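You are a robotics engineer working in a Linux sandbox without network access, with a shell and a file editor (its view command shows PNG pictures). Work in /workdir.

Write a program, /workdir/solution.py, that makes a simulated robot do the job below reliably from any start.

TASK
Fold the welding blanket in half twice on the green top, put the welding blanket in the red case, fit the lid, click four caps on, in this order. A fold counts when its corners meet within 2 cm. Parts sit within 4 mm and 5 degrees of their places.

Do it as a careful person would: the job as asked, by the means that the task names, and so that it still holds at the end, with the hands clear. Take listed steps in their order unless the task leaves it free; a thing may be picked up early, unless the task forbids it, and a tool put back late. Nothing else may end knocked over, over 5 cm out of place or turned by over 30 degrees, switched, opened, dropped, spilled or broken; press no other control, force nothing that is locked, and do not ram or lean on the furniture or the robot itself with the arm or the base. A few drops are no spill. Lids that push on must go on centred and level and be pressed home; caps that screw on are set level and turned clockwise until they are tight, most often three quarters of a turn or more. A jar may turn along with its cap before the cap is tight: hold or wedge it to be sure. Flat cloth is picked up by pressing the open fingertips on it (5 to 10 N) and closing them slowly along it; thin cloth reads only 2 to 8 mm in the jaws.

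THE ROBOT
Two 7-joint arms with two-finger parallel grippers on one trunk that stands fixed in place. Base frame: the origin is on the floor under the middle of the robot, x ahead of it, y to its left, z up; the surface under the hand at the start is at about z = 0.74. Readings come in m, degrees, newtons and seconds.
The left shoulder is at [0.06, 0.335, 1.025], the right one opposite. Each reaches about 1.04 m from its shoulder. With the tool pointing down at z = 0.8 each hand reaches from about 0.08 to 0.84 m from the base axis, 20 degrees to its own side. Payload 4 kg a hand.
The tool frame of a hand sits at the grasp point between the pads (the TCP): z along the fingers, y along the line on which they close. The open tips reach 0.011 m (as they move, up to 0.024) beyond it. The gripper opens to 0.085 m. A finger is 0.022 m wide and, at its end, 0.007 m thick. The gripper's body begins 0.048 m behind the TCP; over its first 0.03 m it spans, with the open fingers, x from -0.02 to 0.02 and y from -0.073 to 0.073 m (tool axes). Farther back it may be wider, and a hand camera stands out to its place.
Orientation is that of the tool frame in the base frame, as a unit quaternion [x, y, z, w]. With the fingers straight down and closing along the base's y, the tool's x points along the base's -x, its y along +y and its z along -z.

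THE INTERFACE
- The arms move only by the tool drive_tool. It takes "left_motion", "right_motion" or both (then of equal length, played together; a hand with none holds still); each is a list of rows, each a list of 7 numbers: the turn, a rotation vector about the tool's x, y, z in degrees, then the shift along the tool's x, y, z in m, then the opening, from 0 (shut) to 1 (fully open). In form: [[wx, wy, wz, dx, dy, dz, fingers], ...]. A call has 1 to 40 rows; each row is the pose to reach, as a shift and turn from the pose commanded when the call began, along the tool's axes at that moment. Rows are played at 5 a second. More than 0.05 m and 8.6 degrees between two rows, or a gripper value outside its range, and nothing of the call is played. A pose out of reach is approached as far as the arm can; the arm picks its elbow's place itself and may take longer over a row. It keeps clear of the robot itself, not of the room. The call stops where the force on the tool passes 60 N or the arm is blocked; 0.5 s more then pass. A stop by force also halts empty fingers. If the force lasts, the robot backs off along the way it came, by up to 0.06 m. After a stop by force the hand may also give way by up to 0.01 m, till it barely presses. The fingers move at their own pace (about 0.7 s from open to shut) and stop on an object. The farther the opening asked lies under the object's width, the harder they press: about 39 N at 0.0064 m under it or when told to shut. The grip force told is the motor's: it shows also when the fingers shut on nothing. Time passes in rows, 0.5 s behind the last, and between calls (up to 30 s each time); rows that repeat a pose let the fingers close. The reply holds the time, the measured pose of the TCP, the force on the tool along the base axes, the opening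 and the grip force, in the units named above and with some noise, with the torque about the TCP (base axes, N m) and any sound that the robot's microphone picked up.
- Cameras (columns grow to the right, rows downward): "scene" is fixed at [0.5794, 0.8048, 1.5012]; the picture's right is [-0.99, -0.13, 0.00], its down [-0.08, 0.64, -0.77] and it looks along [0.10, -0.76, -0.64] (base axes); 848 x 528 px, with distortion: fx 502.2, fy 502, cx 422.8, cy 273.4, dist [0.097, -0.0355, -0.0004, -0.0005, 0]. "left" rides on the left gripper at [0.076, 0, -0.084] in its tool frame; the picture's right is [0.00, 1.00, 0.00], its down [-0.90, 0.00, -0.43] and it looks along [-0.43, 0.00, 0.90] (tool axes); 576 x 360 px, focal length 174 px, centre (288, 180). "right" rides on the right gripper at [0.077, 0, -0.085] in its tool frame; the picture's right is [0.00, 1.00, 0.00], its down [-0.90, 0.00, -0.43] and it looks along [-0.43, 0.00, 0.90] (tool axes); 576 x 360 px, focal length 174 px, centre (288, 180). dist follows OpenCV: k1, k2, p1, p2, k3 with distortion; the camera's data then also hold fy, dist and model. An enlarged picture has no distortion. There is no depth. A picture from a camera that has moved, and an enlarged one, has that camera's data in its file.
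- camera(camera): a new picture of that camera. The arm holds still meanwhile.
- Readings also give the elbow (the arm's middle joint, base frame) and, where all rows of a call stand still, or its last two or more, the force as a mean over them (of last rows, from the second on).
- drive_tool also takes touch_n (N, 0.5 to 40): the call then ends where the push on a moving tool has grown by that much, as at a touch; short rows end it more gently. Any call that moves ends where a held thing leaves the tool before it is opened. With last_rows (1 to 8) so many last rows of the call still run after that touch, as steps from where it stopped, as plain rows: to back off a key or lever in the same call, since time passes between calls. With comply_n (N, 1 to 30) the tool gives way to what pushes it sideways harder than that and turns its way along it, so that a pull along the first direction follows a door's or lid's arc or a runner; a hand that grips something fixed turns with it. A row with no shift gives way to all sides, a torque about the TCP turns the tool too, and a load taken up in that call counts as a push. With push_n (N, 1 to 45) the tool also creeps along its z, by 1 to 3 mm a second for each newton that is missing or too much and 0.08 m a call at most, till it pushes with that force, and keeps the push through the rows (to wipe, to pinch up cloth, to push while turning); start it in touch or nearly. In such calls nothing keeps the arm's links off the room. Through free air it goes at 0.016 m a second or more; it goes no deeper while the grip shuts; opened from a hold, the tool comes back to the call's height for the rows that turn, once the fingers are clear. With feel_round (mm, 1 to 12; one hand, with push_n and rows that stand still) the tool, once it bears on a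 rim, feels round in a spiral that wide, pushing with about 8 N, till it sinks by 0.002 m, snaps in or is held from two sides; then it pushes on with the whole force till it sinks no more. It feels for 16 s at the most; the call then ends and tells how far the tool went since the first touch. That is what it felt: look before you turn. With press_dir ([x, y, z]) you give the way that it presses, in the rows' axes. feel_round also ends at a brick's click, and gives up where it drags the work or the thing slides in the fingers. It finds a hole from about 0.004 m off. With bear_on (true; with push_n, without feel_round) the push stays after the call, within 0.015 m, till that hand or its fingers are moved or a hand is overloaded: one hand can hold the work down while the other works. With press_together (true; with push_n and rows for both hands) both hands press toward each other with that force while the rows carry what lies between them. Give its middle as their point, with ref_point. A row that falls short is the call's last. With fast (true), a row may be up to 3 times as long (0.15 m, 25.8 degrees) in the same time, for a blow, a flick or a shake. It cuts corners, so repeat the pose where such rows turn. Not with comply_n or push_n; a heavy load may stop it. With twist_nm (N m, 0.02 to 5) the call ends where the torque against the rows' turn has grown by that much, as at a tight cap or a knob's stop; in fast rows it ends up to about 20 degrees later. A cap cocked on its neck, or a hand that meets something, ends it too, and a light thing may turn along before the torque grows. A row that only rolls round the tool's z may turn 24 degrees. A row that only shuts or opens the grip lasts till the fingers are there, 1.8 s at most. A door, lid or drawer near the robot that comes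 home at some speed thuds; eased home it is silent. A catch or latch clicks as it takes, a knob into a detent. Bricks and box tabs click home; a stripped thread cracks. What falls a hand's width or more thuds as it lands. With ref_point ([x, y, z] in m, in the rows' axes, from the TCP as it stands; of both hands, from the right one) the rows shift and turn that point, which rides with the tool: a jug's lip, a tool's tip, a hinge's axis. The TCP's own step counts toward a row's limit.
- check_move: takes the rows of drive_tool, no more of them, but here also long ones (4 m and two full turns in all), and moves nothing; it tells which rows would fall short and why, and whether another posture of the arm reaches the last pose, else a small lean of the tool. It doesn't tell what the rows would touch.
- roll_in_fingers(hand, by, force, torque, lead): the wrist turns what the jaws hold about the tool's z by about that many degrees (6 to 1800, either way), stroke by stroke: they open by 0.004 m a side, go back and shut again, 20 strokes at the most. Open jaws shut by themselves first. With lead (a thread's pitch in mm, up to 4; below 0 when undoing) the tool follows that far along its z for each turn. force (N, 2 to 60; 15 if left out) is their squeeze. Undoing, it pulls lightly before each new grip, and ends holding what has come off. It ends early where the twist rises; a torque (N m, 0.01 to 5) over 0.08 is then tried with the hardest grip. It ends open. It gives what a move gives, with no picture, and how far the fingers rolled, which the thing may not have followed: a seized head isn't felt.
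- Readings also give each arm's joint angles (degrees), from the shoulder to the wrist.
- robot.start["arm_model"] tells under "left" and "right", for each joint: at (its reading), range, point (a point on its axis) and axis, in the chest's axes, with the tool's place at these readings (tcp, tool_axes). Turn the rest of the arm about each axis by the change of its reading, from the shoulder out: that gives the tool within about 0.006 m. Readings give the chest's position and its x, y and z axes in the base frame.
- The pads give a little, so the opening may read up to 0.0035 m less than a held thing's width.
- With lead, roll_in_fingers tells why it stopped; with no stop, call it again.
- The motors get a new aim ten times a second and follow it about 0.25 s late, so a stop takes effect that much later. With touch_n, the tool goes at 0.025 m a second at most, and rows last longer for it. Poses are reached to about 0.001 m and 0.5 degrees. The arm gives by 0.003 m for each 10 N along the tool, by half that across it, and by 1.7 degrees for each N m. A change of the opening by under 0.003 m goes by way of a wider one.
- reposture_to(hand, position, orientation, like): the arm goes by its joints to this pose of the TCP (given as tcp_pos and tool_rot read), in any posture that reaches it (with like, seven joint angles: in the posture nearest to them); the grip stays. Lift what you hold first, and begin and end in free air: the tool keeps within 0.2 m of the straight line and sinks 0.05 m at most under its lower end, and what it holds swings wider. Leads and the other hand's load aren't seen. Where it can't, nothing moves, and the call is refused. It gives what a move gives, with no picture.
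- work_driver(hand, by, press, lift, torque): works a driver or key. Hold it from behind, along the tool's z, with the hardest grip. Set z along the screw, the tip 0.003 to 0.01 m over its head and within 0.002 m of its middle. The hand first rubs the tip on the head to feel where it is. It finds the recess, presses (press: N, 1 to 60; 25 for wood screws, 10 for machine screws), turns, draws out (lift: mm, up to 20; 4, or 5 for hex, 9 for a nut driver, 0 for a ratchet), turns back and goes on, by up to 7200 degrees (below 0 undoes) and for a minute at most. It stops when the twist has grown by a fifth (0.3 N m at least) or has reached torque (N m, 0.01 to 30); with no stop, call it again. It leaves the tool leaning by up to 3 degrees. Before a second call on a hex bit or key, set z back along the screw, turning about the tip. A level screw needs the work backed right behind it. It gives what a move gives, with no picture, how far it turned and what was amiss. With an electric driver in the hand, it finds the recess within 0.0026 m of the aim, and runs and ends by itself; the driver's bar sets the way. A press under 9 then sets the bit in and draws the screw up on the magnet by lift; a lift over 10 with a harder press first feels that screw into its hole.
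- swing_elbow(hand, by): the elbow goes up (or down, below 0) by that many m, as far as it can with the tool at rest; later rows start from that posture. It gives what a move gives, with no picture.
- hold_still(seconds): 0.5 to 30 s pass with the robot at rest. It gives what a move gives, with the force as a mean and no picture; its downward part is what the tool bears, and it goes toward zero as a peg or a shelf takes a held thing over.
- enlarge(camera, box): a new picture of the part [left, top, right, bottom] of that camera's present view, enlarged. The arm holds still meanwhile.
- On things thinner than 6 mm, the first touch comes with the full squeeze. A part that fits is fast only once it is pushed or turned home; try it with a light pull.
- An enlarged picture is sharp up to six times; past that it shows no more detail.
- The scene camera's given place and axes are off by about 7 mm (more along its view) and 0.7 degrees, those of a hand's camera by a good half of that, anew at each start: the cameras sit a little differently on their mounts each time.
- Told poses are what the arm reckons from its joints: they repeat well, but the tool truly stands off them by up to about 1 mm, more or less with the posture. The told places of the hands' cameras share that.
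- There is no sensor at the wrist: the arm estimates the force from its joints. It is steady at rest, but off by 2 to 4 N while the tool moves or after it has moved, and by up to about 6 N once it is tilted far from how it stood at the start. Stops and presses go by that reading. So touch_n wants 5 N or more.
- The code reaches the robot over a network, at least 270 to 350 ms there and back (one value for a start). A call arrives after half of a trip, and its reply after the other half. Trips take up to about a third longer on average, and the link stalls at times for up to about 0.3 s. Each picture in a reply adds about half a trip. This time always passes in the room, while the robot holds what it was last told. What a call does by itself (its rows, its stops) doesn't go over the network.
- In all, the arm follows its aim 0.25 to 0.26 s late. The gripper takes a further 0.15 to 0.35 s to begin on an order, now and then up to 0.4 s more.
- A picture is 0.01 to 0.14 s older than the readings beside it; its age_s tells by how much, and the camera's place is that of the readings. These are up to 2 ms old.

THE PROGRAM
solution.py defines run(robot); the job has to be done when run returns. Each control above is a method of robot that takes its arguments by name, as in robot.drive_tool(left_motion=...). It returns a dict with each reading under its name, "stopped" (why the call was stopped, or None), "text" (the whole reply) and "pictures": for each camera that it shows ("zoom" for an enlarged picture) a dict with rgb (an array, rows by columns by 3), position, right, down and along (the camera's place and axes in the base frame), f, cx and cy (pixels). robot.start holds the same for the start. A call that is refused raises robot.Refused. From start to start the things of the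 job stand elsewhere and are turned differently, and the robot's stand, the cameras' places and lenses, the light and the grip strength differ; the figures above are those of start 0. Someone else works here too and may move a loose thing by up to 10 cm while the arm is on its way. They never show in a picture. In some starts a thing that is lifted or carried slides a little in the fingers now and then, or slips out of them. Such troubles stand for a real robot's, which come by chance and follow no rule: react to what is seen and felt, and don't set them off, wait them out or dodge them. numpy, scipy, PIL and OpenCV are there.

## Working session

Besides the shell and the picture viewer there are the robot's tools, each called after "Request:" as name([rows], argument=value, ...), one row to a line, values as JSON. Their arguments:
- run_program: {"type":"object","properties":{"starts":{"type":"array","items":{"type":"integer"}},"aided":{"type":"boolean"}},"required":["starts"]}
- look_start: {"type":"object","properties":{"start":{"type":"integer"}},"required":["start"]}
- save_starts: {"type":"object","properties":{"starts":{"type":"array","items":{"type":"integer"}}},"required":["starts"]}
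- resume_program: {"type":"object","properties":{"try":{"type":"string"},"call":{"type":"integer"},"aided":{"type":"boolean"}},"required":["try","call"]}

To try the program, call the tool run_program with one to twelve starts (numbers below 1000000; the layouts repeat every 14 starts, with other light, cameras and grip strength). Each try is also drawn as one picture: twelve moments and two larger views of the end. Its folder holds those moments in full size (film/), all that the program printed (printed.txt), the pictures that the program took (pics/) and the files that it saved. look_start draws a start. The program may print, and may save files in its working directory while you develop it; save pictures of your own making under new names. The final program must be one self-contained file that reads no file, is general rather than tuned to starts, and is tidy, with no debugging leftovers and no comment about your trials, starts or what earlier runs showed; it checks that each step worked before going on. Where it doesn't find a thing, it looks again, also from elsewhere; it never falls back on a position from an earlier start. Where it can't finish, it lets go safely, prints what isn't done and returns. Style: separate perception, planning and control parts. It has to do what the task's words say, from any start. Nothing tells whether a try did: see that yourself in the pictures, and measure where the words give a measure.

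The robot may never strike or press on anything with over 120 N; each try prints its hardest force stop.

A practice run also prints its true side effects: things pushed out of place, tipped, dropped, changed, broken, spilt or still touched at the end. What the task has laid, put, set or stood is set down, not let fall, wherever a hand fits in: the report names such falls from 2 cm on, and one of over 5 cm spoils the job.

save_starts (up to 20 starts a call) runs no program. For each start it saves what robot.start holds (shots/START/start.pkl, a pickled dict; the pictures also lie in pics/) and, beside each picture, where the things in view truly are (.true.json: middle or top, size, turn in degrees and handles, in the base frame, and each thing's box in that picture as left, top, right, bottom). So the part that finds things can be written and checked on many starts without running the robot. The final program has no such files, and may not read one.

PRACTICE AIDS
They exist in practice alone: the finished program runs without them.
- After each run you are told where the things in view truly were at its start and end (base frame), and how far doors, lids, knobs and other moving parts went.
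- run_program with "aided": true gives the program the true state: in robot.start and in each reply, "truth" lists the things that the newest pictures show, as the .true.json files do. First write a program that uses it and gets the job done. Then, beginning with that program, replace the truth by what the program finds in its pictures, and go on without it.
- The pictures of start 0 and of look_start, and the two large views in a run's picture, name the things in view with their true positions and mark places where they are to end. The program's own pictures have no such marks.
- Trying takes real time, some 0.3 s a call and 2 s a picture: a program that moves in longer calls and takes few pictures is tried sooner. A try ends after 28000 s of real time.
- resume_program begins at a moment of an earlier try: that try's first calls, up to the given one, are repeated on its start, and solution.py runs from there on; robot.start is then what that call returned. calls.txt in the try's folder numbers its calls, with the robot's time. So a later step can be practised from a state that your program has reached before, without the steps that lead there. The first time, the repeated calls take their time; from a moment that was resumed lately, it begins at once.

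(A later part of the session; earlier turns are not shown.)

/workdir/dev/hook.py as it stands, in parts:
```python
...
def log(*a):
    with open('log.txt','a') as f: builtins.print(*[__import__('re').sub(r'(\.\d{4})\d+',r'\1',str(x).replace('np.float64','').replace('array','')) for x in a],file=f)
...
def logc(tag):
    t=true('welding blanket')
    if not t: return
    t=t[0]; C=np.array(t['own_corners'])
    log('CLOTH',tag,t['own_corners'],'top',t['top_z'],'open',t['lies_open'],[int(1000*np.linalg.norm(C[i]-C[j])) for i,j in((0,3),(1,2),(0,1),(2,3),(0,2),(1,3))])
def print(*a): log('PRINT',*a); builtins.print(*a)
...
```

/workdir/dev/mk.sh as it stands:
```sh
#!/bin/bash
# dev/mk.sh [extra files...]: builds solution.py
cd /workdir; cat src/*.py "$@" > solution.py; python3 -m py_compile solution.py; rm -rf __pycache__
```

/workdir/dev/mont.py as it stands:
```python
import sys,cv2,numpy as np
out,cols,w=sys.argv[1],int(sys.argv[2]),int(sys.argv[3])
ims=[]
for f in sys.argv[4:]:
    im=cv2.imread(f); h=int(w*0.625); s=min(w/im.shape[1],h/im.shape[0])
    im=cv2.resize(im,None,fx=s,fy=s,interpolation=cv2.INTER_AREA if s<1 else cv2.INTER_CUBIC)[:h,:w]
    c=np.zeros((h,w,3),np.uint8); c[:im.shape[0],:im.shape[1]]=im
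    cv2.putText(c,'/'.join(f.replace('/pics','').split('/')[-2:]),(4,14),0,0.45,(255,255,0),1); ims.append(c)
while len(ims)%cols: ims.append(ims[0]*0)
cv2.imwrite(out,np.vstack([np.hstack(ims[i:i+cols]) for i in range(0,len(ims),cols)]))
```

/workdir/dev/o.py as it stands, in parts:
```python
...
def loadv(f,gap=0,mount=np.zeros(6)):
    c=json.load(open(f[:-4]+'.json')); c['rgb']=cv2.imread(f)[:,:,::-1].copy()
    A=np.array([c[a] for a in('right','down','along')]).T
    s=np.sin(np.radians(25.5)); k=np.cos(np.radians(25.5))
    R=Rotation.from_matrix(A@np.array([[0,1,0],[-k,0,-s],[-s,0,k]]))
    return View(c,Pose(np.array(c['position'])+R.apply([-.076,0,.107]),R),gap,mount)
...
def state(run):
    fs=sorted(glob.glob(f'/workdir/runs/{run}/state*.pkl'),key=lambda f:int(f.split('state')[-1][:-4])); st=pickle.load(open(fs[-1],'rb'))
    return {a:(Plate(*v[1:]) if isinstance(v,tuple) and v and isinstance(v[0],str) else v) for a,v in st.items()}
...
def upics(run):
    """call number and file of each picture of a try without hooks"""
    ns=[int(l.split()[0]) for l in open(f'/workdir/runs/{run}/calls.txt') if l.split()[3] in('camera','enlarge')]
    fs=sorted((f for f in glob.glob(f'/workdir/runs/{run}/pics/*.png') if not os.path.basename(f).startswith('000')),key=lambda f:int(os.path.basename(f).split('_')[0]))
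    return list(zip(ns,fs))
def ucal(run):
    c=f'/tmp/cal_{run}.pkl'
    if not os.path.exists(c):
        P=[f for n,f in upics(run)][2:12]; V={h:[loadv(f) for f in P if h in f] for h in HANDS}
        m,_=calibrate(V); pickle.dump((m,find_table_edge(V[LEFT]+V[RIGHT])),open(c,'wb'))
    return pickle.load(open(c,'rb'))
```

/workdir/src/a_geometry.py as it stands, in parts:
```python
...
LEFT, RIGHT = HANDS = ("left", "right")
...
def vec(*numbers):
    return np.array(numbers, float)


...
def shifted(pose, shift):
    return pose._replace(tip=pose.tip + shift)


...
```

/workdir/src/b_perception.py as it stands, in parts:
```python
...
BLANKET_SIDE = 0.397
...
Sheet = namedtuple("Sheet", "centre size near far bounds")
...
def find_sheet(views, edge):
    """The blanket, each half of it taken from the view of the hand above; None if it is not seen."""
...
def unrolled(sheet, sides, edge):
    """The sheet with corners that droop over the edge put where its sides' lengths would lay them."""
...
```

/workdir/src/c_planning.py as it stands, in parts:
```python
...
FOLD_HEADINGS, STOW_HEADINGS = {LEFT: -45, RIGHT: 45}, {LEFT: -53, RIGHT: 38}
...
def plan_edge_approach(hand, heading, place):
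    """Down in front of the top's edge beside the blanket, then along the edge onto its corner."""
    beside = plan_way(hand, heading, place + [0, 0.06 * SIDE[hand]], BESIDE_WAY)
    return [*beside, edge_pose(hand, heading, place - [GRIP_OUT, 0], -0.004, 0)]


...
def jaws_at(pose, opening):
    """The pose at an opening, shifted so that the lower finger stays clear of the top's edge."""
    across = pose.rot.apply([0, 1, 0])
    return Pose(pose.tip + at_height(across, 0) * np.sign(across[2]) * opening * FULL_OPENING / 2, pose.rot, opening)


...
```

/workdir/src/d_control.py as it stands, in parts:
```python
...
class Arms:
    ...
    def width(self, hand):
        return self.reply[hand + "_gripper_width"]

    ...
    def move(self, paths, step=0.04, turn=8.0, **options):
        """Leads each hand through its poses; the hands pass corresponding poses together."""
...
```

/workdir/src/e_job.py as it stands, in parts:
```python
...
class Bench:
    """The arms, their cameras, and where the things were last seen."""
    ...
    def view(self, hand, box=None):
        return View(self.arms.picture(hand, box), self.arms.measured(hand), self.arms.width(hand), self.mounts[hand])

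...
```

View /tmp/m.png

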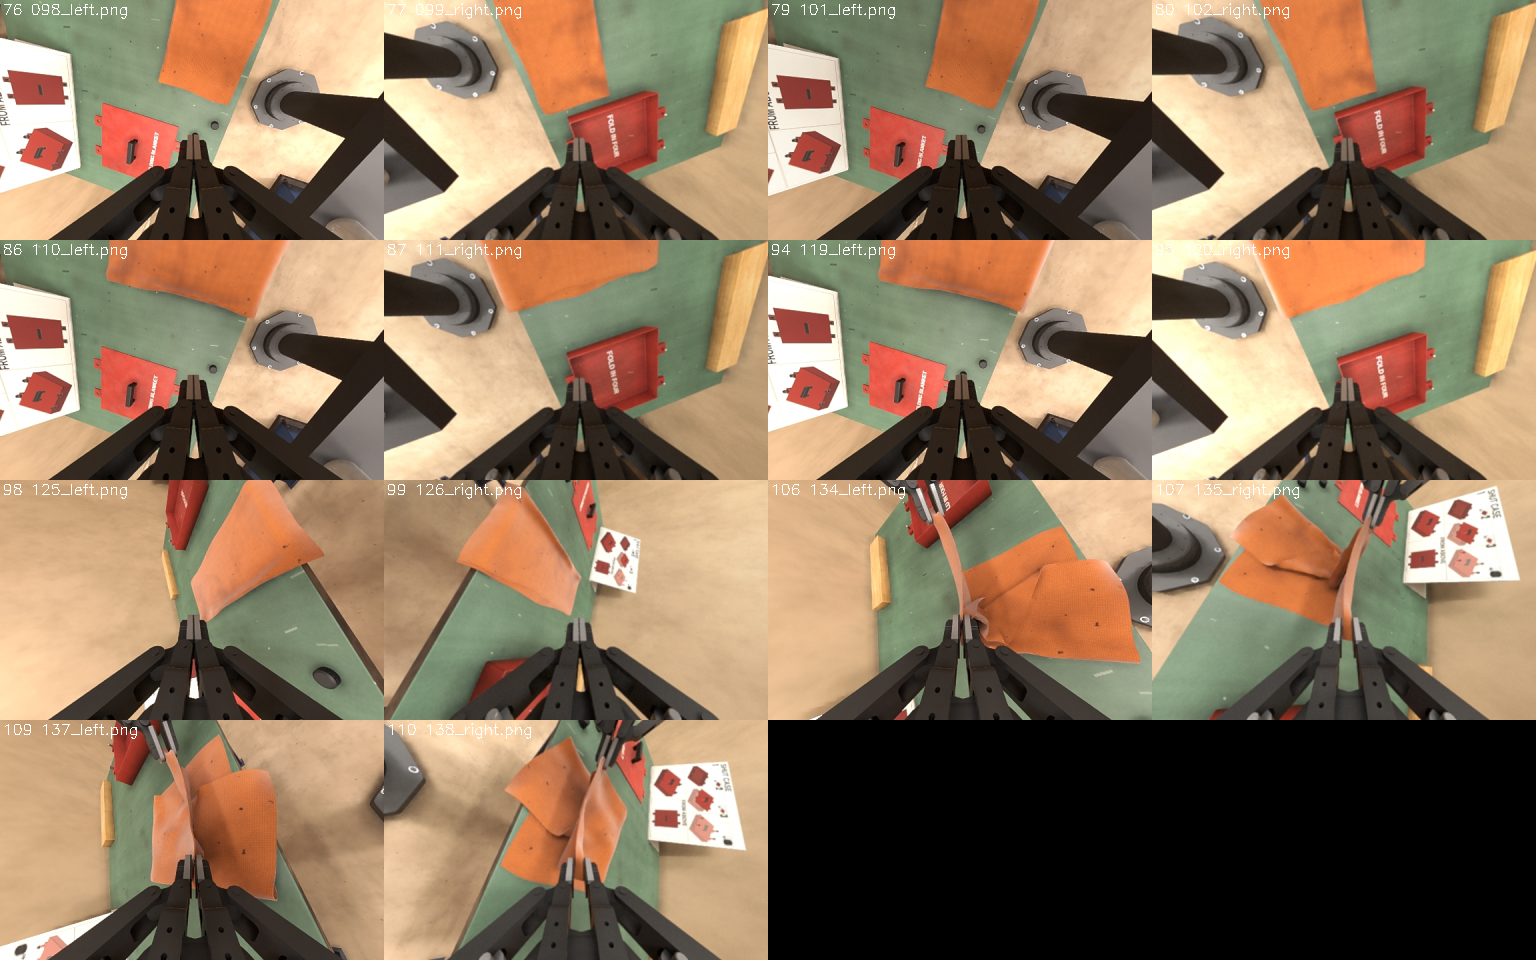

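```bash
cd /workdir && cat > /tmp/x4.py <<'E'

def _run(robot):
    b=Bench(robot)
    for h in HANDS: b.view(h)
    robot.camera(camera='scene'); logc('hang'); log([b.arms.told[h].tip for h in HANDS],[b.arms.width(h) for h in HANDS])
E
dev/mk.sh dev/hook.py /tmp/x4.py; ls runs/058_start54/film
```

```text
00_0s.png
01_21s.png
02_41s.png
03_58s.png
04_79s.png
05_105s.png
06_126s.png
07_154s.png
08_187s.png
09_224s.png
10_268s.png
11_303s.png
```

Request:
resume_program(try="058_start54", call=104, aided=true)

```text
start 54: the program ran to its end; ended at 240 s after 3 calls; force stops 0; side effects: weld blanket is still touched; picture: runs/059_start54/film.png
truly, at the start (base frame, m): welding blanket middle [0.767, -0.128, 0.741], its own corners [[0.558, 0.073, 0.741], [0.571, -0.329, 0.741], [0.969, -0.322, 0.741], [0.956, 0.079, 0.741]], 100% lying open; green top top [0.87, -0.1, 0.74], turned -90.0 degrees; blanket case top [0.715, -0.485, 0.744], turned -90.0 degrees; case lid middle [0.774, 0.3, 0.758], turned -90.0 degrees; black cap middle [0.547, 0.131, 0.748], turned -64.0 degrees; black cap middle [0.671, 0.117, 0.748], turned 170.0 degrees; black cap middle [0.567, 0.279, 0.748], turned -137.0 degrees; black cap middle [0.585, 0.427, 0.748], turned 105.0 degrees
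truly, at the end (base frame, m): welding blanket middle [0.475, -0.078, 0.841], its own corners [[0.465, -0.215, 1.035], [0.484, -0.19, 0.659], [0.49, -0.093, 0.62], [0.428, -0.106, 0.881]], 8% lying open; green top top [0.87, -0.1, 0.74], turned -90.0 degrees; blanket case top [0.715, -0.485, 0.744], turned -90.0 degrees; case lid middle [0.774, 0.3, 0.758], turned -90.0 degrees; black cap middle [0.547, 0.131, 0.748], turned -64.0 degrees; black cap middle [0.59, 0.184, 0.748], turned 174.0 degrees; black cap middle [0.567, 0.279, 0.748], turned -137.0 degrees; black cap middle [0.585, 0.427, 0.748], turned 105.0 degrees
```

```bash
cd /workdir && cat runs/059_start54/log.txt; python3 dev/mont.py /tmp/m.png 3 560 $(ls runs/059_start54/pics/*.png | tail -3)
```

```text
1 [picture<view<_run] camera left
2 [picture<view<_run] camera right
3 [_run] camera scene
CLOTH hang [[0.465, -0.215, 1.035], [0.482, -0.189, 0.658], [0.492, -0.094, 0.62], [0.43, -0.107, 0.881]] top 1.047 open 0.08 [191, 102, 378, 268, 433, 243]
[([ 0.4686, -0.045 ,  1.031 ]), ([ 0.4684, -0.1981,  1.0311])] [0.0029, 0.0108]
```

View /tmp/m.png

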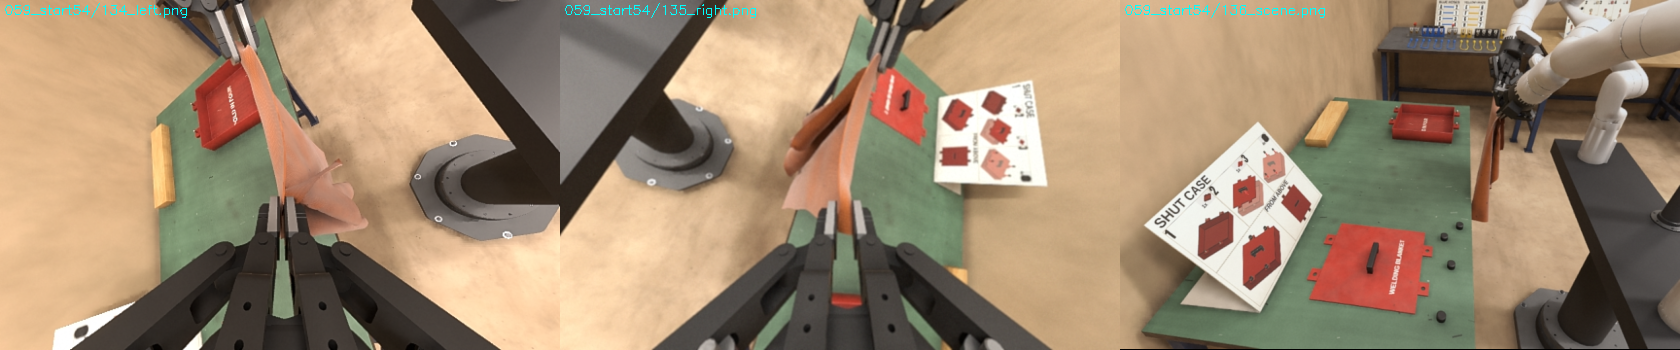

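Request:
resume_program(try="058_start54", call=100, aided=true)

```text
start 54: the program ran to its end; ended at 229 s after 3 calls; force stops 0; side effects: none; picture: runs/060_start54/film.png
truly, at the start (base frame, m): welding blanket middle [0.767, -0.128, 0.741], its own corners [[0.558, 0.073, 0.741], [0.571, -0.329, 0.741], [0.969, -0.322, 0.741], [0.956, 0.079, 0.741]], 100% lying open; green top top [0.87, -0.1, 0.74], turned -90.0 degrees; blanket case top [0.715, -0.485, 0.744], turned -90.0 degrees; case lid middle [0.774, 0.3, 0.758], turned -90.0 degrees; black cap middle [0.547, 0.131, 0.748], turned -64.0 degrees; black cap middle [0.671, 0.117, 0.748], turned 170.0 degrees; black cap middle [0.567, 0.279, 0.748], turned -137.0 degrees; black cap middle [0.585, 0.427, 0.748], turned 105.0 degrees
truly, at the end (base frame, m): welding blanket middle [0.678, -0.114, 0.74], its own corners [[0.492, -0.216, 0.721], [0.875, -0.196, 0.743], [0.879, -0.196, 0.741], [0.492, -0.218, 0.718]], 50% lying open; green top top [0.87, -0.1, 0.74], turned -90.0 degrees; blanket case top [0.715, -0.485, 0.744], turned -90.0 degrees; case lid middle [0.774, 0.3, 0.758], turned -90.0 degrees; black cap middle [0.547, 0.131, 0.748], turned -64.0 degrees; black cap middle [0.59, 0.184, 0.748], turned 174.0 degrees; black cap middle [0.567, 0.279, 0.748], turned -137.0 degrees; black cap middle [0.585, 0.427, 0.748], turned 105.0 degrees; red case middle [0.715, -0.485, 0.773], turned -90.0 degrees
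```

Request:
resume_program(try="058_start54", call=101, aided=true)

```text
start 54: the program ran to its end; ended at 231 s after 3 calls; force stops 0; side effects: weld blanket is still touched; picture: runs/061_start54/film.png
truly, at the start (base frame, m): welding blanket middle [0.767, -0.128, 0.741], its own corners [[0.558, 0.073, 0.741], [0.571, -0.329, 0.741], [0.969, -0.322, 0.741], [0.956, 0.079, 0.741]], 100% lying open; green top top [0.87, -0.1, 0.74], turned -90.0 degrees; blanket case top [0.715, -0.485, 0.744], turned -90.0 degrees; case lid middle [0.774, 0.3, 0.758], turned -90.0 degrees; black cap middle [0.547, 0.131, 0.748], turned -64.0 degrees; black cap middle [0.671, 0.117, 0.748], turned 170.0 degrees; black cap middle [0.567, 0.279, 0.748], turned -137.0 degrees; black cap middle [0.585, 0.427, 0.748], turned 105.0 degrees
truly, at the end (base frame, m): welding blanket middle [0.678, -0.114, 0.74], its own corners [[0.492, -0.216, 0.721], [0.875, -0.196, 0.743], [0.879, -0.196, 0.741], [0.492, -0.218, 0.718]], 50% lying open; green top top [0.87, -0.1, 0.74], turned -90.0 degrees; blanket case top [0.715, -0.485, 0.744], turned -90.0 degrees; case lid middle [0.774, 0.3, 0.758], turned -90.0 degrees; black cap middle [0.547, 0.131, 0.748], turned -64.0 degrees; black cap middle [0.59, 0.184, 0.748], turned 174.0 degrees; black cap middle [0.567, 0.279, 0.748], turned -137.0 degrees; black cap middle [0.585, 0.427, 0.748], turned 105.0 degrees; red case middle [0.715, -0.485, 0.773], turned -90.0 degrees
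```

Request:
resume_program(try="058_start54", call=103, aided=true)

```text
start 54: the program ran to its end; ended at 234 s after 3 calls; force stops 0; side effects: weld blanket is still touched; picture: runs/062_start54/film.png
truly, at the start (base frame, m): welding blanket middle [0.767, -0.128, 0.741], its own corners [[0.558, 0.073, 0.741], [0.571, -0.329, 0.741], [0.969, -0.322, 0.741], [0.956, 0.079, 0.741]], 100% lying open; green top top [0.87, -0.1, 0.74], turned -90.0 degrees; blanket case top [0.715, -0.485, 0.744], turned -90.0 degrees; case lid middle [0.774, 0.3, 0.758], turned -90.0 degrees; black cap middle [0.547, 0.131, 0.748], turned -64.0 degrees; black cap middle [0.671, 0.117, 0.748], turned 170.0 degrees; black cap middle [0.567, 0.279, 0.748], turned -137.0 degrees; black cap middle [0.585, 0.427, 0.748], turned 105.0 degrees
truly, at the end (base frame, m): welding blanket middle [0.667, -0.112, 0.748], its own corners [[0.499, -0.215, 0.792], [0.863, -0.196, 0.743], [0.868, -0.196, 0.741], [0.5, -0.196, 0.708]], 50% lying open; green top top [0.87, -0.1, 0.74], turned -90.0 degrees; blanket case top [0.715, -0.485, 0.744], turned -90.0 degrees; case lid middle [0.774, 0.3, 0.758], turned -90.0 degrees; black cap middle [0.547, 0.131, 0.748], turned -64.0 degrees; black cap middle [0.59, 0.184, 0.748], turned 174.0 degrees; black cap middle [0.567, 0.279, 0.748], turned -137.0 degrees; black cap middle [0.585, 0.427, 0.748], turned 105.0 degrees; red case middle [0.715, -0.485, 0.773], turned -90.0 degrees
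```

```bash
cd /workdir && tail -qn2 runs/06[012]_start54/log.txt; python3 dev/mont.py /tmp/m.png 3 576 $(for h in right left; do for r in 060 061 062; do ls runs/${r}_start54/pics/*$h.png | tail -1; done; done)
```

```text
CLOTH hang [[0.492, -0.216, 0.721], [0.875, -0.196, 0.743], [0.879, -0.196, 0.741], [0.492, -0.218, 0.718]] top 0.755 open 0.5 [3, 4, 384, 388, 388, 384]
[([0.4959, 0.0058, 0.7371]), ([ 0.496 , -0.2486,  0.7368])] [0.0601, 0.0592]
CLOTH hang [[0.492, -0.216, 0.721], [0.875, -0.196, 0.743], [0.879, -0.196, 0.741], [0.492, -0.218, 0.718]] top 0.755 open 0.5 [3, 4, 384, 388, 388, 384]
[([ 0.5058, -0.0538,  0.7371]), ([ 0.5053, -0.1884,  0.737 ])] [0.0601, 0.0592]
CLOTH hang [[0.499, -0.215, 0.792], [0.863, -0.196, 0.743], [0.868, -0.196, 0.741], [0.5, -0.196, 0.708]] top 0.802 open 0.5 [86, 5, 367, 369, 372, 364]
[([ 0.5022, -0.0446,  0.7915]), ([ 0.5027, -0.1983,  0.7913])] [0.0029, 0.0103]
```

View /tmp/m.png

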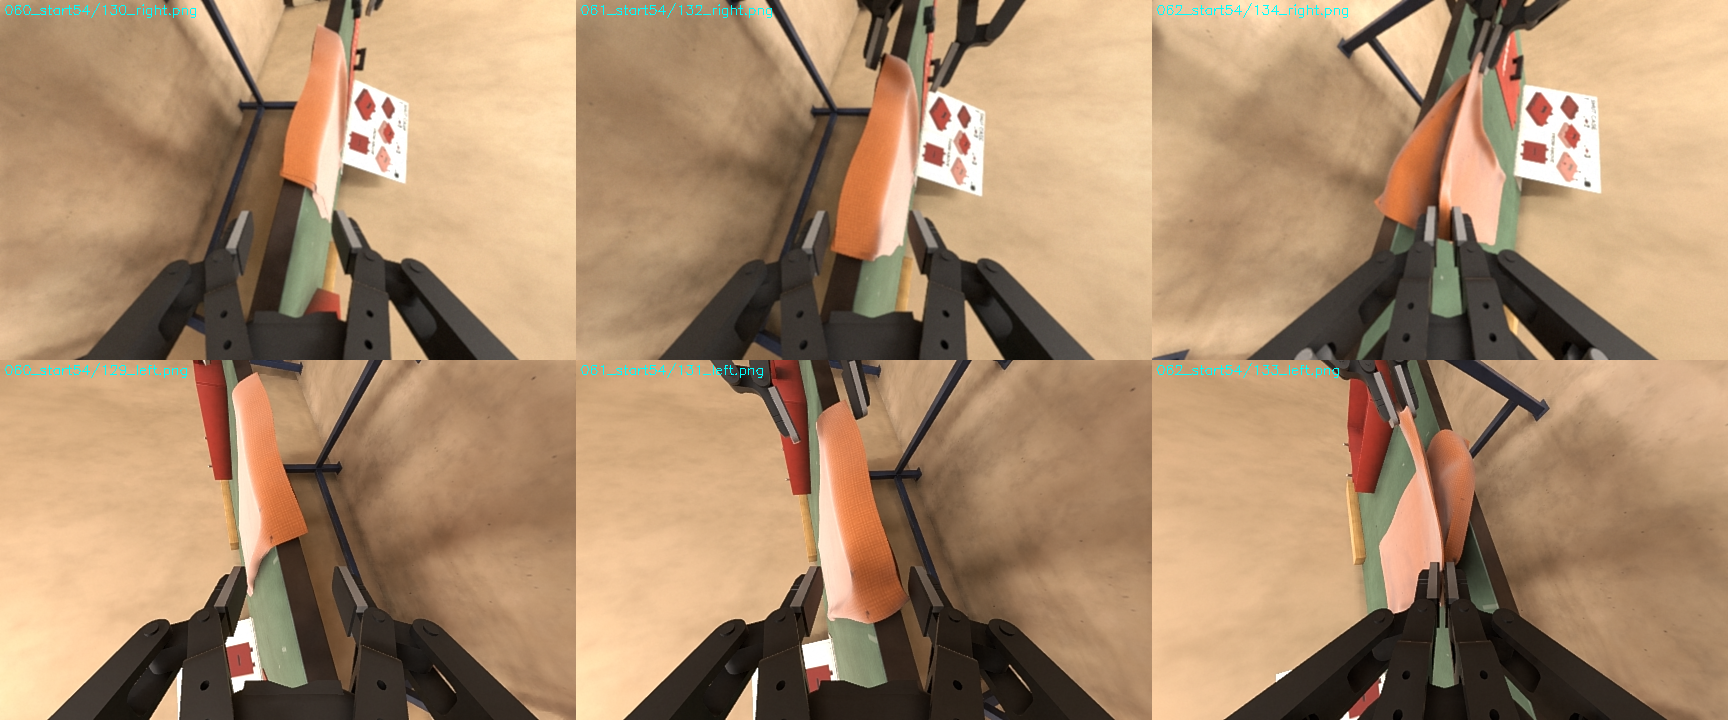

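```bash
cd /workdir && cat > dev/gs.py <<'E'
import glob,re,json,sys,numpy as np
R={2:[],3:[],4:[]}
for d in sys.argv[1:]:
    step=0;C=None
    for l in open(d+'/log.txt'):
        if l.startswith('STEP'): step=int(l.split()[1])
        if l.startswith('CLOTH measure'): C=np.array(json.loads(l[l.index('[['):l.index(']]')+2]))
        if '[_lead<_grip' in l and C is not None and step in R:
            w=[round(1000*float(x),1) for x in re.findall(r' w([\d.]+) ',l)]
            N=C[C[:,0]<.53]; R[step].append((int(round(1000*(.741-N[:,2].min()))),[int(round(1000*(.511-x))) for x in N[:,0]],w,d[5:].replace('start','')))
for k in R:
    print('step',k,'(droop, out, widths)'); print('; '.join(' '.join(str(x).replace(' ','') for x in r) for r in sorted(R[k])))
E
python3 dev/gs.py $(ls -d runs/04[3-9]_* runs/05[0]_*); python3 - <<'E'
exec(open('/workdir/dev/o.py').read())
run='058_start54'; m,edge=ucal(run); P=dict(upics(run)); print(edge)
for n in (76,79,86,94):
    s=find_sheet({LEFT:loadv(P[n],0,m[LEFT]),RIGHT:loadv(P[n+1],0,m[RIGHT])},edge); print(n,s.size,s.near,s.far, unrolled(s,dict.fromkeys(HANDS,BLANKET_SIDE),edge).near)
E
```

```text
step 2 (droop, out, widths)
14 [19,16] [1.9,1.5] 048_21; 14 [19,16] [2.0,2.0] 050_30; 14 [20,15] [1.9,1.9] 050_29; 14 [20,16] [1.9,1.9] 048_17; 15 [20,15] [1.5,1.5] 043_1; 15 [20,15] [2.0,2.0] 048_20; 15 [20,15] [2.1,2.1] 043_25; 15 [20,16] [1.5,1.5] 043_19; 15 [20,16] [1.6,2.1] 048_22; 15 [20,16] [1.9,1.9] 043_24; 15 [20,16] [2.0,2.0] 043_12; 15 [20,16] [2.0,2.0] 048_15; 15 [21,16] [1.6,1.6] 043_23; 15 [21,16] [1.6,1.6] 050_31; 16 [18,17] [1.8,1.8] 050_34; 16 [19,16] [2.0,1.7] 043_14; 16 [20,15] [2.1,2.1] 050_26; 16 [20,16] [1.5,1.5] 043_20; 16 [20,16] [1.6,1.6] 048_27; 16 [20,16] [1.6,1.6] 050_8; 16 [20,16] [2.0,1.5] 048_16; 16 [20,16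] [2.0,2.0] 050_16; 16 [20,16] [2.0,2.0] 050_33; 16 [20,16] [2.1,2.1] 048_26; 17 [20,16] [2.0,2.0] 050_28; 17 [21,15] [1.5,1.5] 048_1; 17 [21,16] [1.6,1.6] 043_13; 17 [21,16] [1.6,1.6] 050_32; 17 [21,16] [2.0,2.0] 043_15; 18 [20,15] [1.6,2.1] 048_8; 19 [20,16] [1.8,2.1] 043_18; 20 [20,16] [1.6,1.6] 043_8
step 3 (droop, out, widths)
10 [19,24] [2.9,2.9] 048_15; 11 [23,22] [2.4,2.4] 050_34; 12 [18,24] [2.3,2.3] 048_1; 12 [21,23] [2.9,2.9] 043_15; 12 [21,23] [2.9,2.9] 043_24; 13 [19,24] [2.4,2.4] 048_27; 13 [20,22] [2.4,2.4] 043_18; 13 [20,23] [2.9,2.3] 043_13; 13 [20,24] [2.5,2.5] 048_16; 13 [21,22] [2.7,2.7] 043_12; 13 [22,23] [2.3,2.3] 043_14; 14 [21,22] [2.7,2.7] 050_26; 14 [21,23] [2.9,2.9] 048_17; 14 [22,22] [2.9,2.6] 050_31; 14 [22,23] [2.5,2.5] 050_16; 14 [22,25] [2.9,2.9] 050_33; 15 [20,23] [2.7,2.7] 048_26; 15 [21,22] [2.4,2.4] 043_20; 15 [21,22] [2.4,2.4] 050_32; 15 [22,23] [2.3,2.3] 043_1; 15 [22,23] [2.9,2.9] 050_29; 16 [21,22] [2.3,2.3] 050_8; 16 [21,23] [2.3,2.3] 043_23; 16 [21,23] [2.7,2.7] 043_25; 16 [21,23] [2.8,2.8] 050_28; 16 [22,22] [2.4,2.4] 048_20; 16 [22,23] [2.3,2.3] 043_19; 17 [22,23] [2.2,2.2] 048_21; 18 [21,23] [2.3,2.3] 048_22; 19 [19,20] [2.9,3.1] 043_8; 19 [20,23] [2.3,2.9] 048_8; 19 [22,22] [2.7,3.2] 050_30
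step 4 (droop, out, widths)
1 [18,11,15,15] [4.5,4.5] 050_30; 2 [19,11,17,18] [3.9,3.9] 050_8; 2 [21,12,19,17] [4.1,4.1] 043_20; 2 [21,13,16,21] [4.3,4.3] 050_29; 2 [21,14,18,22] [4.4,4.4] 043_12; 2 [22,13,15,22] [3.8,3.8] 050_34; 2 [22,13,16,22] [4.5,3.8] 050_31; 5 [23,14,18,23] [4.5,4.5] 050_26; 5 [24,14,20,24] [4.0,4.0] 050_32; 7 [22,15,17,23] [4.5,4.5] 050_16; 8 [17,19,19,21] [4.2,4.2] 048_1; 8 [19,15,16,19] [4.5,4.5] 050_28; 8 [20,15,17,20] [3.8,3.8] 043_18; 8 [20,16,19,19] [4.1,4.1] 048_21; 8 [20,16,19,21] [4.4,4.4] 043_13; 8 [20,17,19,19] [3.9,3.9] 043_23; 8 [21,15,18,21] [4.2,4.2] 043_1; 8 [21,17,20,22] [4.5,4.5] 043_25; 8 [21,17,20,23] [4.2,4.2] 043_19; 8 [23,15,19,22] [4.0,4.0] 043_14; 8 [23,16,19,24] [4.5,4.5] 043_24; 9 [18,17,18,21] [3.9,3.9] 048_8; 9 [18,18,19,21] [4.0,4.4] 043_15; 9 [19,18,19,23] [4.5,4.5] 048_26; 9 [19,20,20,23] [4.4,4.4] 048_15; 9 [20,16,17,22] [4.4,6.4] 050_33; 9 [21,17,20,20] [4.1,4.1] 048_20; 10 [17,19,20,22] [3.9,3.9] 048_22; 10 [18,18,19,22] [4.0,4.0] 048_27; 10 [20,19,20,22] [4.5,4.5] 048_17
0.5099300908324517
76 [0.1989 0.4017] {'left': array([0.5314, 0.0691]), 'right': array([ 0.5301, -0.3338])} {'left': array([0.7327, 0.0623]), 'right': array([ 0.7264, -0.3382])} {'left': array([0.5314, 0.0691]), 'right': array([ 0.5301, -0.3338])}
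79 [0.1989 0.4019] {'left': array([0.5315, 0.069 ]), 'right': array([ 0.5298, -0.3341])} {'left': array([0.7326, 0.0625]), 'right': array([ 0.7263, -0.3381])} {'left': array([0.5315, 0.069 ]), 'right': array([ 0.5298, -0.3341])}
86 [0.3956 0.1974] {'left': array([ 0.4954, -0.0217]), 'right': array([ 0.49  , -0.2198])} {'left': array([ 0.8922, -0.016 ]), 'right': array([ 0.8844, -0.2125])} {'left': array([ 0.4952, -0.0217]), 'right': array([ 0.4875, -0.2199])}
94 [0.3782 0.1978] {'left': array([ 0.4996, -0.0208]), 'right': array([ 0.5052, -0.22  ])} {'left': array([ 0.8799, -0.0012]), 'right': array([ 0.8802, -0.1976])} {'left': array([ 0.4834, -0.0217]), 'right': array([ 0.4839, -0.2213])}
```

```bash
cd /workdir && grep -h "\[_grip<.* g[1-9][0-9]" runs/04[3-9]_*/log.txt runs/05*/log.txt -H | grep " w0.0[1-9]\| w0.00[5-9]" | sed -E 's/ J\[[^]]*\]//g' | cut -c1-220; cat > /tmp/x4.py <<'E'

def _run(robot):
    b=Bench(robot); a=b.arms; edge=0.5099
    places={LEFT:vec(edge,-0.0217-.025),RIGHT:vec(edge,-0.2213+.025)}
    G={h:plan_edge_approach(h,FOLD_HEADINGS[h],places[h])[-1] for h in HANDS}
    plain=[(0.45,0),(0.3,0),(0.15,0),(0,0),(0,0),(0,0)]
    scoop=[(0.45,0.003)]*2+[(0.3,0.008)]*3+[(0.15,0.008)]*3+[(0.15,0),(0.15,0),(0,0),(0,0),(0,0)]
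    for name,seq in (('scoop',scoop),('plain',plain),('plain',plain),('scoop',scoop)):
        a.move({h:[shifted(jaws_at(G[h],o),[-out,0,0]) for o,out in seq] for h in HANDS})
        log('RES',name,[a.width(h) for h in HANDS]); b.view(RIGHT); logc('shut')
        a.move({h:[jaws_at(G[h],o) for o in (0.15,0.3,0.45,.7,.7,.7,.7)] for h in HANDS}); b.view(RIGHT); logc('open')
E
dev/mk.sh dev/hook.py /tmp/x4.py
```

```text
runs/043_start12/log.txt:129 [_grip<_lay_in_case<stow] t=301.6 r=450 l [ 0.5012 -0.0517  0.7431] F[1.0, -4.0, 8.8] w0.0052 g24 | r [ 0.5015 -0.192   0.7427] F[2.7, 2.4, 10.3] w0.0048 g26
runs/043_start15/log.txt:122 [_grip<_lay_in_case<stow] t=280.1 r=403 l [0.5003 0.1492 0.7432] F[0.6, -4.3, 8.5] w0.0052 g26 | r [0.5016 0.0099 0.7427] F[-0.4, 5.7, 5.6] w0.0048 g25
runs/043_start25/log.txt:119 [_grip<_lay_in_case<stow] t=276.5 r=399 l [0.4994 0.049  0.7425] F[-0.9, -5.9, 7.3] w0.0051 g25 | r [ 0.5006 -0.0907  0.7426] F[2.4, 3.5, 6.3] w0.0048 g25
runs/048_start15/log.txt:129 [_grip<_lay_in_case<stow] t=298.8 r=397 l [0.5008 0.1492 0.7439] F[1.3, -3.0, 10.1] w0.0052 g25 | r [0.5011 0.0124 0.7436] F[0.4, 5.3, 5.6] w0.0048 g26
runs/048_start16/log.txt:131 [_grip<_lay_in_case<stow] t=316.4 r=403 l [0.5013 0.002  0.7415] F[-3.2, -5.5, 6.5] w0.012 g33 | r [ 0.5025 -0.1452  0.7437] F[4.1, 1.3, 9.9] w0.0045 g33
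runs/048_start17/log.txt:129 [_grip<_lay_in_case<stow] t=308.4 r=399 l [0.5007 0.0474 0.7434] F[2.1, -4.1, 7.3] w0.0061 g17 | r [ 0.5013 -0.0936  0.7426] F[1.8, 4.1, 7.9] w0.0051 g26
runs/048_start26/log.txt:139 [_grip<_lay_in_case<stow] t=320.4 r=419 l [ 0.5003 -0.0526  0.7436] F[0.5, -1.9, 6.8] w0.0051 g26 | r [ 0.4999 -0.1932  0.7426] F[0.3, 3.5, 6.1] w0.0051 g25
runs/050_start26/log.txt:136 [_grip<_lay_in_case<stow] t=316.8 r=514 l [ 0.5001 -0.0516  0.7433] F[-1.7, -4.3, 5.8] w0.0051 g25 | r [ 0.4997 -0.1917  0.7422] F[-1.7, 4.1, 5.9] w0.0048 g25
runs/050_start28/log.txt:130 [_grip<_lay_in_case<stow] t=303.9 r=510 l [ 0.4999 -0.0049  0.7432] F[0.3, -2.1, 7.1] w0.0053 g25 | r [ 0.4997 -0.1447  0.7414] F[1.9, 0.3, 7.1] w0.0053 g25
runs/050_start29/log.txt:126 [_grip<_lay_in_case<stow] t=304.7 r=457 l [0.5006 0.1451 0.7425] F[-1.4, -5.1, 6.7] w0.0056 g24 | r [0.5023 0.0064 0.7437] F[1.2, 3.0, 9.0] w0.0053 g23
runs/050_start30/log.txt:127 [_grip<_lay_in_case<stow] t=308.6 r=507 l [ 0.4998 -0.0005  0.7429] F[0.0, -1.3, 8.7] w0.0053 g21 | r [ 0.4988 -0.1456  0.7424] F[1.9, 5.0, 8.2] w0.0053 g21
runs/050_start31/log.txt:126 [_grip<_lay_in_case<stow] t=297.9 r=466 l [0.4998 0.0499 0.7425] F[-1.1, -4.1, 8.3] w0.0051 g21 | r [ 0.5012 -0.092   0.7435] F[3.2, 4.8, 8.6] w0.0048 g31
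runs/050_start33/log.txt:129 [_grip<_lay_in_case<stow] t=307.2 r=511 l [0.4991 0.0472 0.7432] F[-1.9, -6.7, 8.1] w0.0053 g27 | r [ 0.4996 -0.0926  0.7412] F[-0.4, 6.0, 5.7] w0.0064 g27
runs/050_start8/log.txt:84 [_grip<_fold<_double] t=186.5 r=301 l [ 0.4985 -0.0472  0.7417] F[0.2, 0.1, 6.1] w0.0029 g38 | r [ 0.4992 -0.1857  0.7395] F[-2.8, 2.0, 7.9] w0.0057 g6
runs/055_start33/log.txt:20 [_grip<_lay_in_case<stow] t=308.7 r=428 l [0.4999 0.0477 0.7434] F[-1.1, -7.6, 8.1] w0.0053 g27 | r [ 0.4996 -0.0918  0.7414] F[-2.3, 4.1, 7.5] w0.0064 g27
runs/056_start33/log.txt:20 [_grip<_lay_in_case<_x] t=308.0 r=51 l [0.4995 0.0484 0.7434] F[-2.9, -7.6, 7.9] w0.0053 g27 | r [ 0.4998 -0.0917  0.7414] F[-0.9, 4.7, 9.3] w0.0059 g27
runs/057_start33/log.txt:21 [_grip<_lay_in_case<stow] t=308.1 r=45 l [0.4989 0.048  0.7431] F[-3.1, -8.2, 8.4] w0.0053 g27 | r [ 0.5002 -0.092   0.7418] F[-0.9, 5.5, 10.0] w0.0055 g27
```

Request:
resume_program(try="058_start54", call=101, aided=true)

```text
start 54: the program ran to its end; ended at 254 s after 16 calls; force stops 0; side effects: weld blanket is still touched; picture: runs/063_start54/film.png
truly, at the start (base frame, m): welding blanket middle [0.767, -0.128, 0.741], its own corners [[0.558, 0.073, 0.741], [0.571, -0.329, 0.741], [0.969, -0.322, 0.741], [0.956, 0.079, 0.741]], 100% lying open; green top top [0.87, -0.1, 0.74], turned -90.0 degrees; blanket case top [0.715, -0.485, 0.744], turned -90.0 degrees; case lid middle [0.774, 0.3, 0.758], turned -90.0 degrees; black cap middle [0.547, 0.131, 0.748], turned -64.0 degrees; black cap middle [0.671, 0.117, 0.748], turned 170.0 degrees; black cap middle [0.567, 0.279, 0.748], turned -137.0 degrees; black cap middle [0.585, 0.427, 0.748], turned 105.0 degrees
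truly, at the end (base frame, m): welding blanket middle [0.67, -0.112, 0.74], its own corners [[0.498, -0.211, 0.716], [0.867, -0.192, 0.743], [0.872, -0.192, 0.741], [0.497, -0.206, 0.722]], 49% lying open; green top top [0.87, -0.1, 0.74], turned -90.0 degrees; blanket case top [0.715, -0.485, 0.744], turned -90.0 degrees; case lid middle [0.774, 0.3, 0.758], turned -90.0 degrees; black cap middle [0.547, 0.131, 0.748], turned -64.0 degrees; black cap middle [0.59, 0.184, 0.748], turned 174.0 degrees; black cap middle [0.567, 0.279, 0.748], turned -137.0 degrees; black cap middle [0.585, 0.427, 0.748], turned 105.0 degrees; red case middle [0.715, -0.485, 0.773], turned -90.0 degrees
```

```bash
cd /workdir && grep "RES\|CLOTH" runs/063_start54/log.txt | cut -c1-130; python3 dev/mont.py /tmp/m.png 4 384 $(ls runs/063_start54/pics/*right.png | tail -8)
```

```text
RES scoop [0.0015, 0.0044]
CLOTH shut [[0.48, -0.208, 0.748], [0.874, -0.196, 0.743], [0.878, -0.196, 0.741], [0.495, -0.199, 0.741]] top 0.755 open 0.5 [18,
CLOTH open [[0.492, -0.21, 0.719], [0.874, -0.196, 0.743], [0.878, -0.196, 0.741], [0.495, -0.207, 0.718]] top 0.755 open 0.5 [4, 
RES plain [0.0035, 0.0035]
CLOTH shut [[0.497, -0.203, 0.742], [0.87, -0.193, 0.743], [0.874, -0.193, 0.741], [0.498, -0.197, 0.741]] top 0.755 open 0.5 [6, 
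CLOTH open [[0.493, -0.209, 0.717], [0.87, -0.193, 0.743], [0.874, -0.193, 0.741], [0.498, -0.202, 0.717]] top 0.755 open 0.49 [8,
RES plain [0.0048, 0.0035]
CLOTH shut [[0.498, -0.205, 0.742], [0.867, -0.192, 0.743], [0.872, -0.192, 0.741], [0.497, -0.196, 0.741]] top 0.755 open 0.5 [9,
CLOTH open [[0.495, -0.211, 0.715], [0.867, -0.192, 0.743], [0.872, -0.192, 0.741], [0.497, -0.205, 0.717]] top 0.755 open 0.49 [6
RES scoop [0.0029, 0.0033]
CLOTH shut [[0.501, -0.207, 0.743], [0.867, -0.192, 0.743], [0.872, -0.192, 0.741], [0.501, -0.198, 0.74]] top 0.755 open 0.5 [9, 
CLOTH open [[0.498, -0.211, 0.716], [0.867, -0.192, 0.743], [0.872, -0.192, 0.741], [0.497, -0.206, 0.722]] top 0.755 open 0.49 [7
```

View /tmp/m.png

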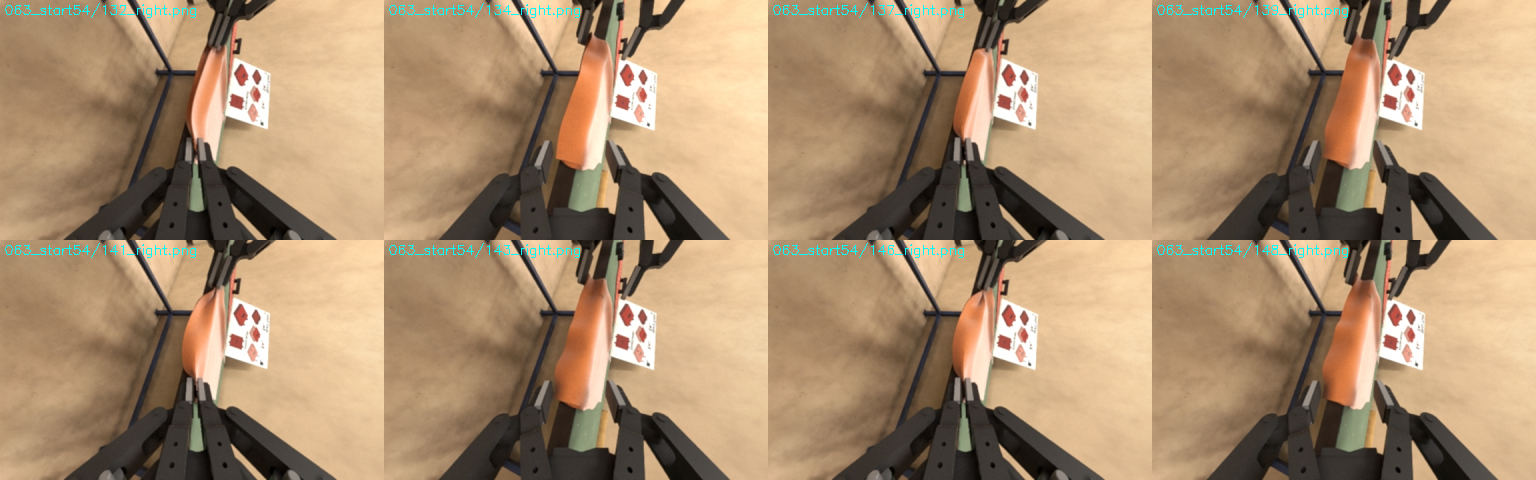

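```bash
cd /workdir && cat > /tmp/oh.py <<'E'
import sys,re
exec(open('/workdir/dev/o.py').read())
R={2:[],3:[],4:[]}
for d in sys.argv[1:]:
    step=0;C=None; edge=state(d[5:])['edge']
    for l in open(d+'/log.txt'):
        if l.startswith('STEP'): step=int(l.split()[1])
        if l.startswith('Sheet'):
            A=[np.array(x.split(),float) for x in re.findall(r'\[([^\]]*)\]',l)]; s=Sheet(0,A[0],dict(zip(HANDS,A[1:3])),dict(zip(HANDS,A[3:5])),0)
        if l.startswith('CLOTH measure'): C=np.array(json.loads(l[l.index('[['):l.index(']]')+2]))
        if '[_lead<_grip' in l and C is not None and step in R:
            u=unrolled(s,dict.fromkeys(HANDS,BLANKET_SIDE),edge) if step<4 else s; N=C[C[:,0]<.53]; mm=lambda x:int(round(1000*x))
            R[step].append((mm(.741-N[:,2].min()),[mm(x) for x in np.hypot(.511-N[:,0],(.741-N[:,2]).clip(0))],[mm(edge-s.near[h][0]) for h in HANDS],[mm(edge-u.near[h][0]) for h in HANDS],[mm(edge-s.far[h][0]+.397) for h in HANDS]))
for k in (2,3):
    print('step',k,'(droop, true len, seen, unrolled, from far)'); print('; '.join(' '.join(str(x).replace(' ','') for x in r) for r in sorted(R[k])[::2 if k==2 else 1]))
E
python3 /tmp/oh.py $(ls -d runs/04[38]_* runs/050_*)
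```

```text
step 2 (droop, true len, seen, unrolled, from far)
14 [23,21] [14,8] [25,22] [25,22]; 14 [24,21] [10,10] [25,23] [25,23]; 15 [24,22] [13,10] [23,23] [23,23]; 15 [25,20] [15,11] [24,20] [24,20]; 15 [25,21] [13,11] [24,22] [24,22]; 15 [25,22] [13,11] [23,23] [23,23]; 15 [25,22] [16,9] [23,23] [23,23]; 16 [21,23] [17,8] [22,24] [22,24]; 16 [24,23] [14,9] [23,23] [23,23]; 16 [25,23] [13,9] [24,24] [24,24]; 16 [26,21] [12,11] [25,24] [25,24]; 16 [26,22] [13,10] [24,23] [24,23]; 17 [24,23] [13,8] [24,25] [24,25]; 17 [27,21] [16,12] [26,22] [26,22]; 17 [27,22] [14,9] [25,22] [25,22]; 19 [28,22] [11,10] [25,23] [26,23]
step 3 (droop, true len, seen, unrolled, from far)
10 [20,26] [18,20] [18,23] [8,23]; 11 [24,25] [21,21] [21,21] [10,21]; 12 [19,27] [24,20] [24,22] [13,22]; 12 [22,26] [22,20] [22,24] [11,24]; 12 [22,26] [23,20] [23,22] [13,22]; 13 [20,27] [23,20] [23,21] [13,21]; 13 [21,27] [23,20] [23,23] [10,23]; 13 [22,26] [19,20] [19,24] [9,24]; 13 [22,26] [23,20] [23,21] [13,21]; 13 [22,26] [23,20] [23,22] [12,22]; 13 [24,26] [23,20] [23,22] [12,22]; 14 [23,27] [24,20] [24,24] [14,24]; 14 [23,29] [18,21] [18,26] [8,26]; 14 [24,26] [22,19] [22,21] [12,21]; 14 [24,26] [26,19] [26,22] [16,22]; 14 [25,27] [21,19] [21,22] [10,22]; 15 [22,27] [25,19] [25,23] [15,23]; 15 [24,27] [17,20] [17,23] [12,23]; 15 [24,27] [24,20] [24,23] [13,23]; 15 [25,27] [22,18] [22,25] [12,25]; 15 [25,27] [25,18] [25,25] [14,25]; 16 [24,27] [18,19] [18,24] [16,24]; 16 [24,28] [25,19] [25,26] [15,26]; 16 [25,27] [22,20] [22,25] [14,25]; 16 [25,28] [16,20] [16,25] [13,25]; 16 [25,28] [25,19] [25,25] [15,25]; 16 [26,28] [24,19] [24,24] [13,24]; 17 [25,29] [17,19] [17,26] [15,26]; 18 [24,29] [26,18] [26,26] [15,26]; 19 [24,28] [15,18] [24,26] [24,26]; 19 [24,30] [24,20] [24,27] [14,27]; 19 [27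,29] [16,19] [16,26] [14,26]
```

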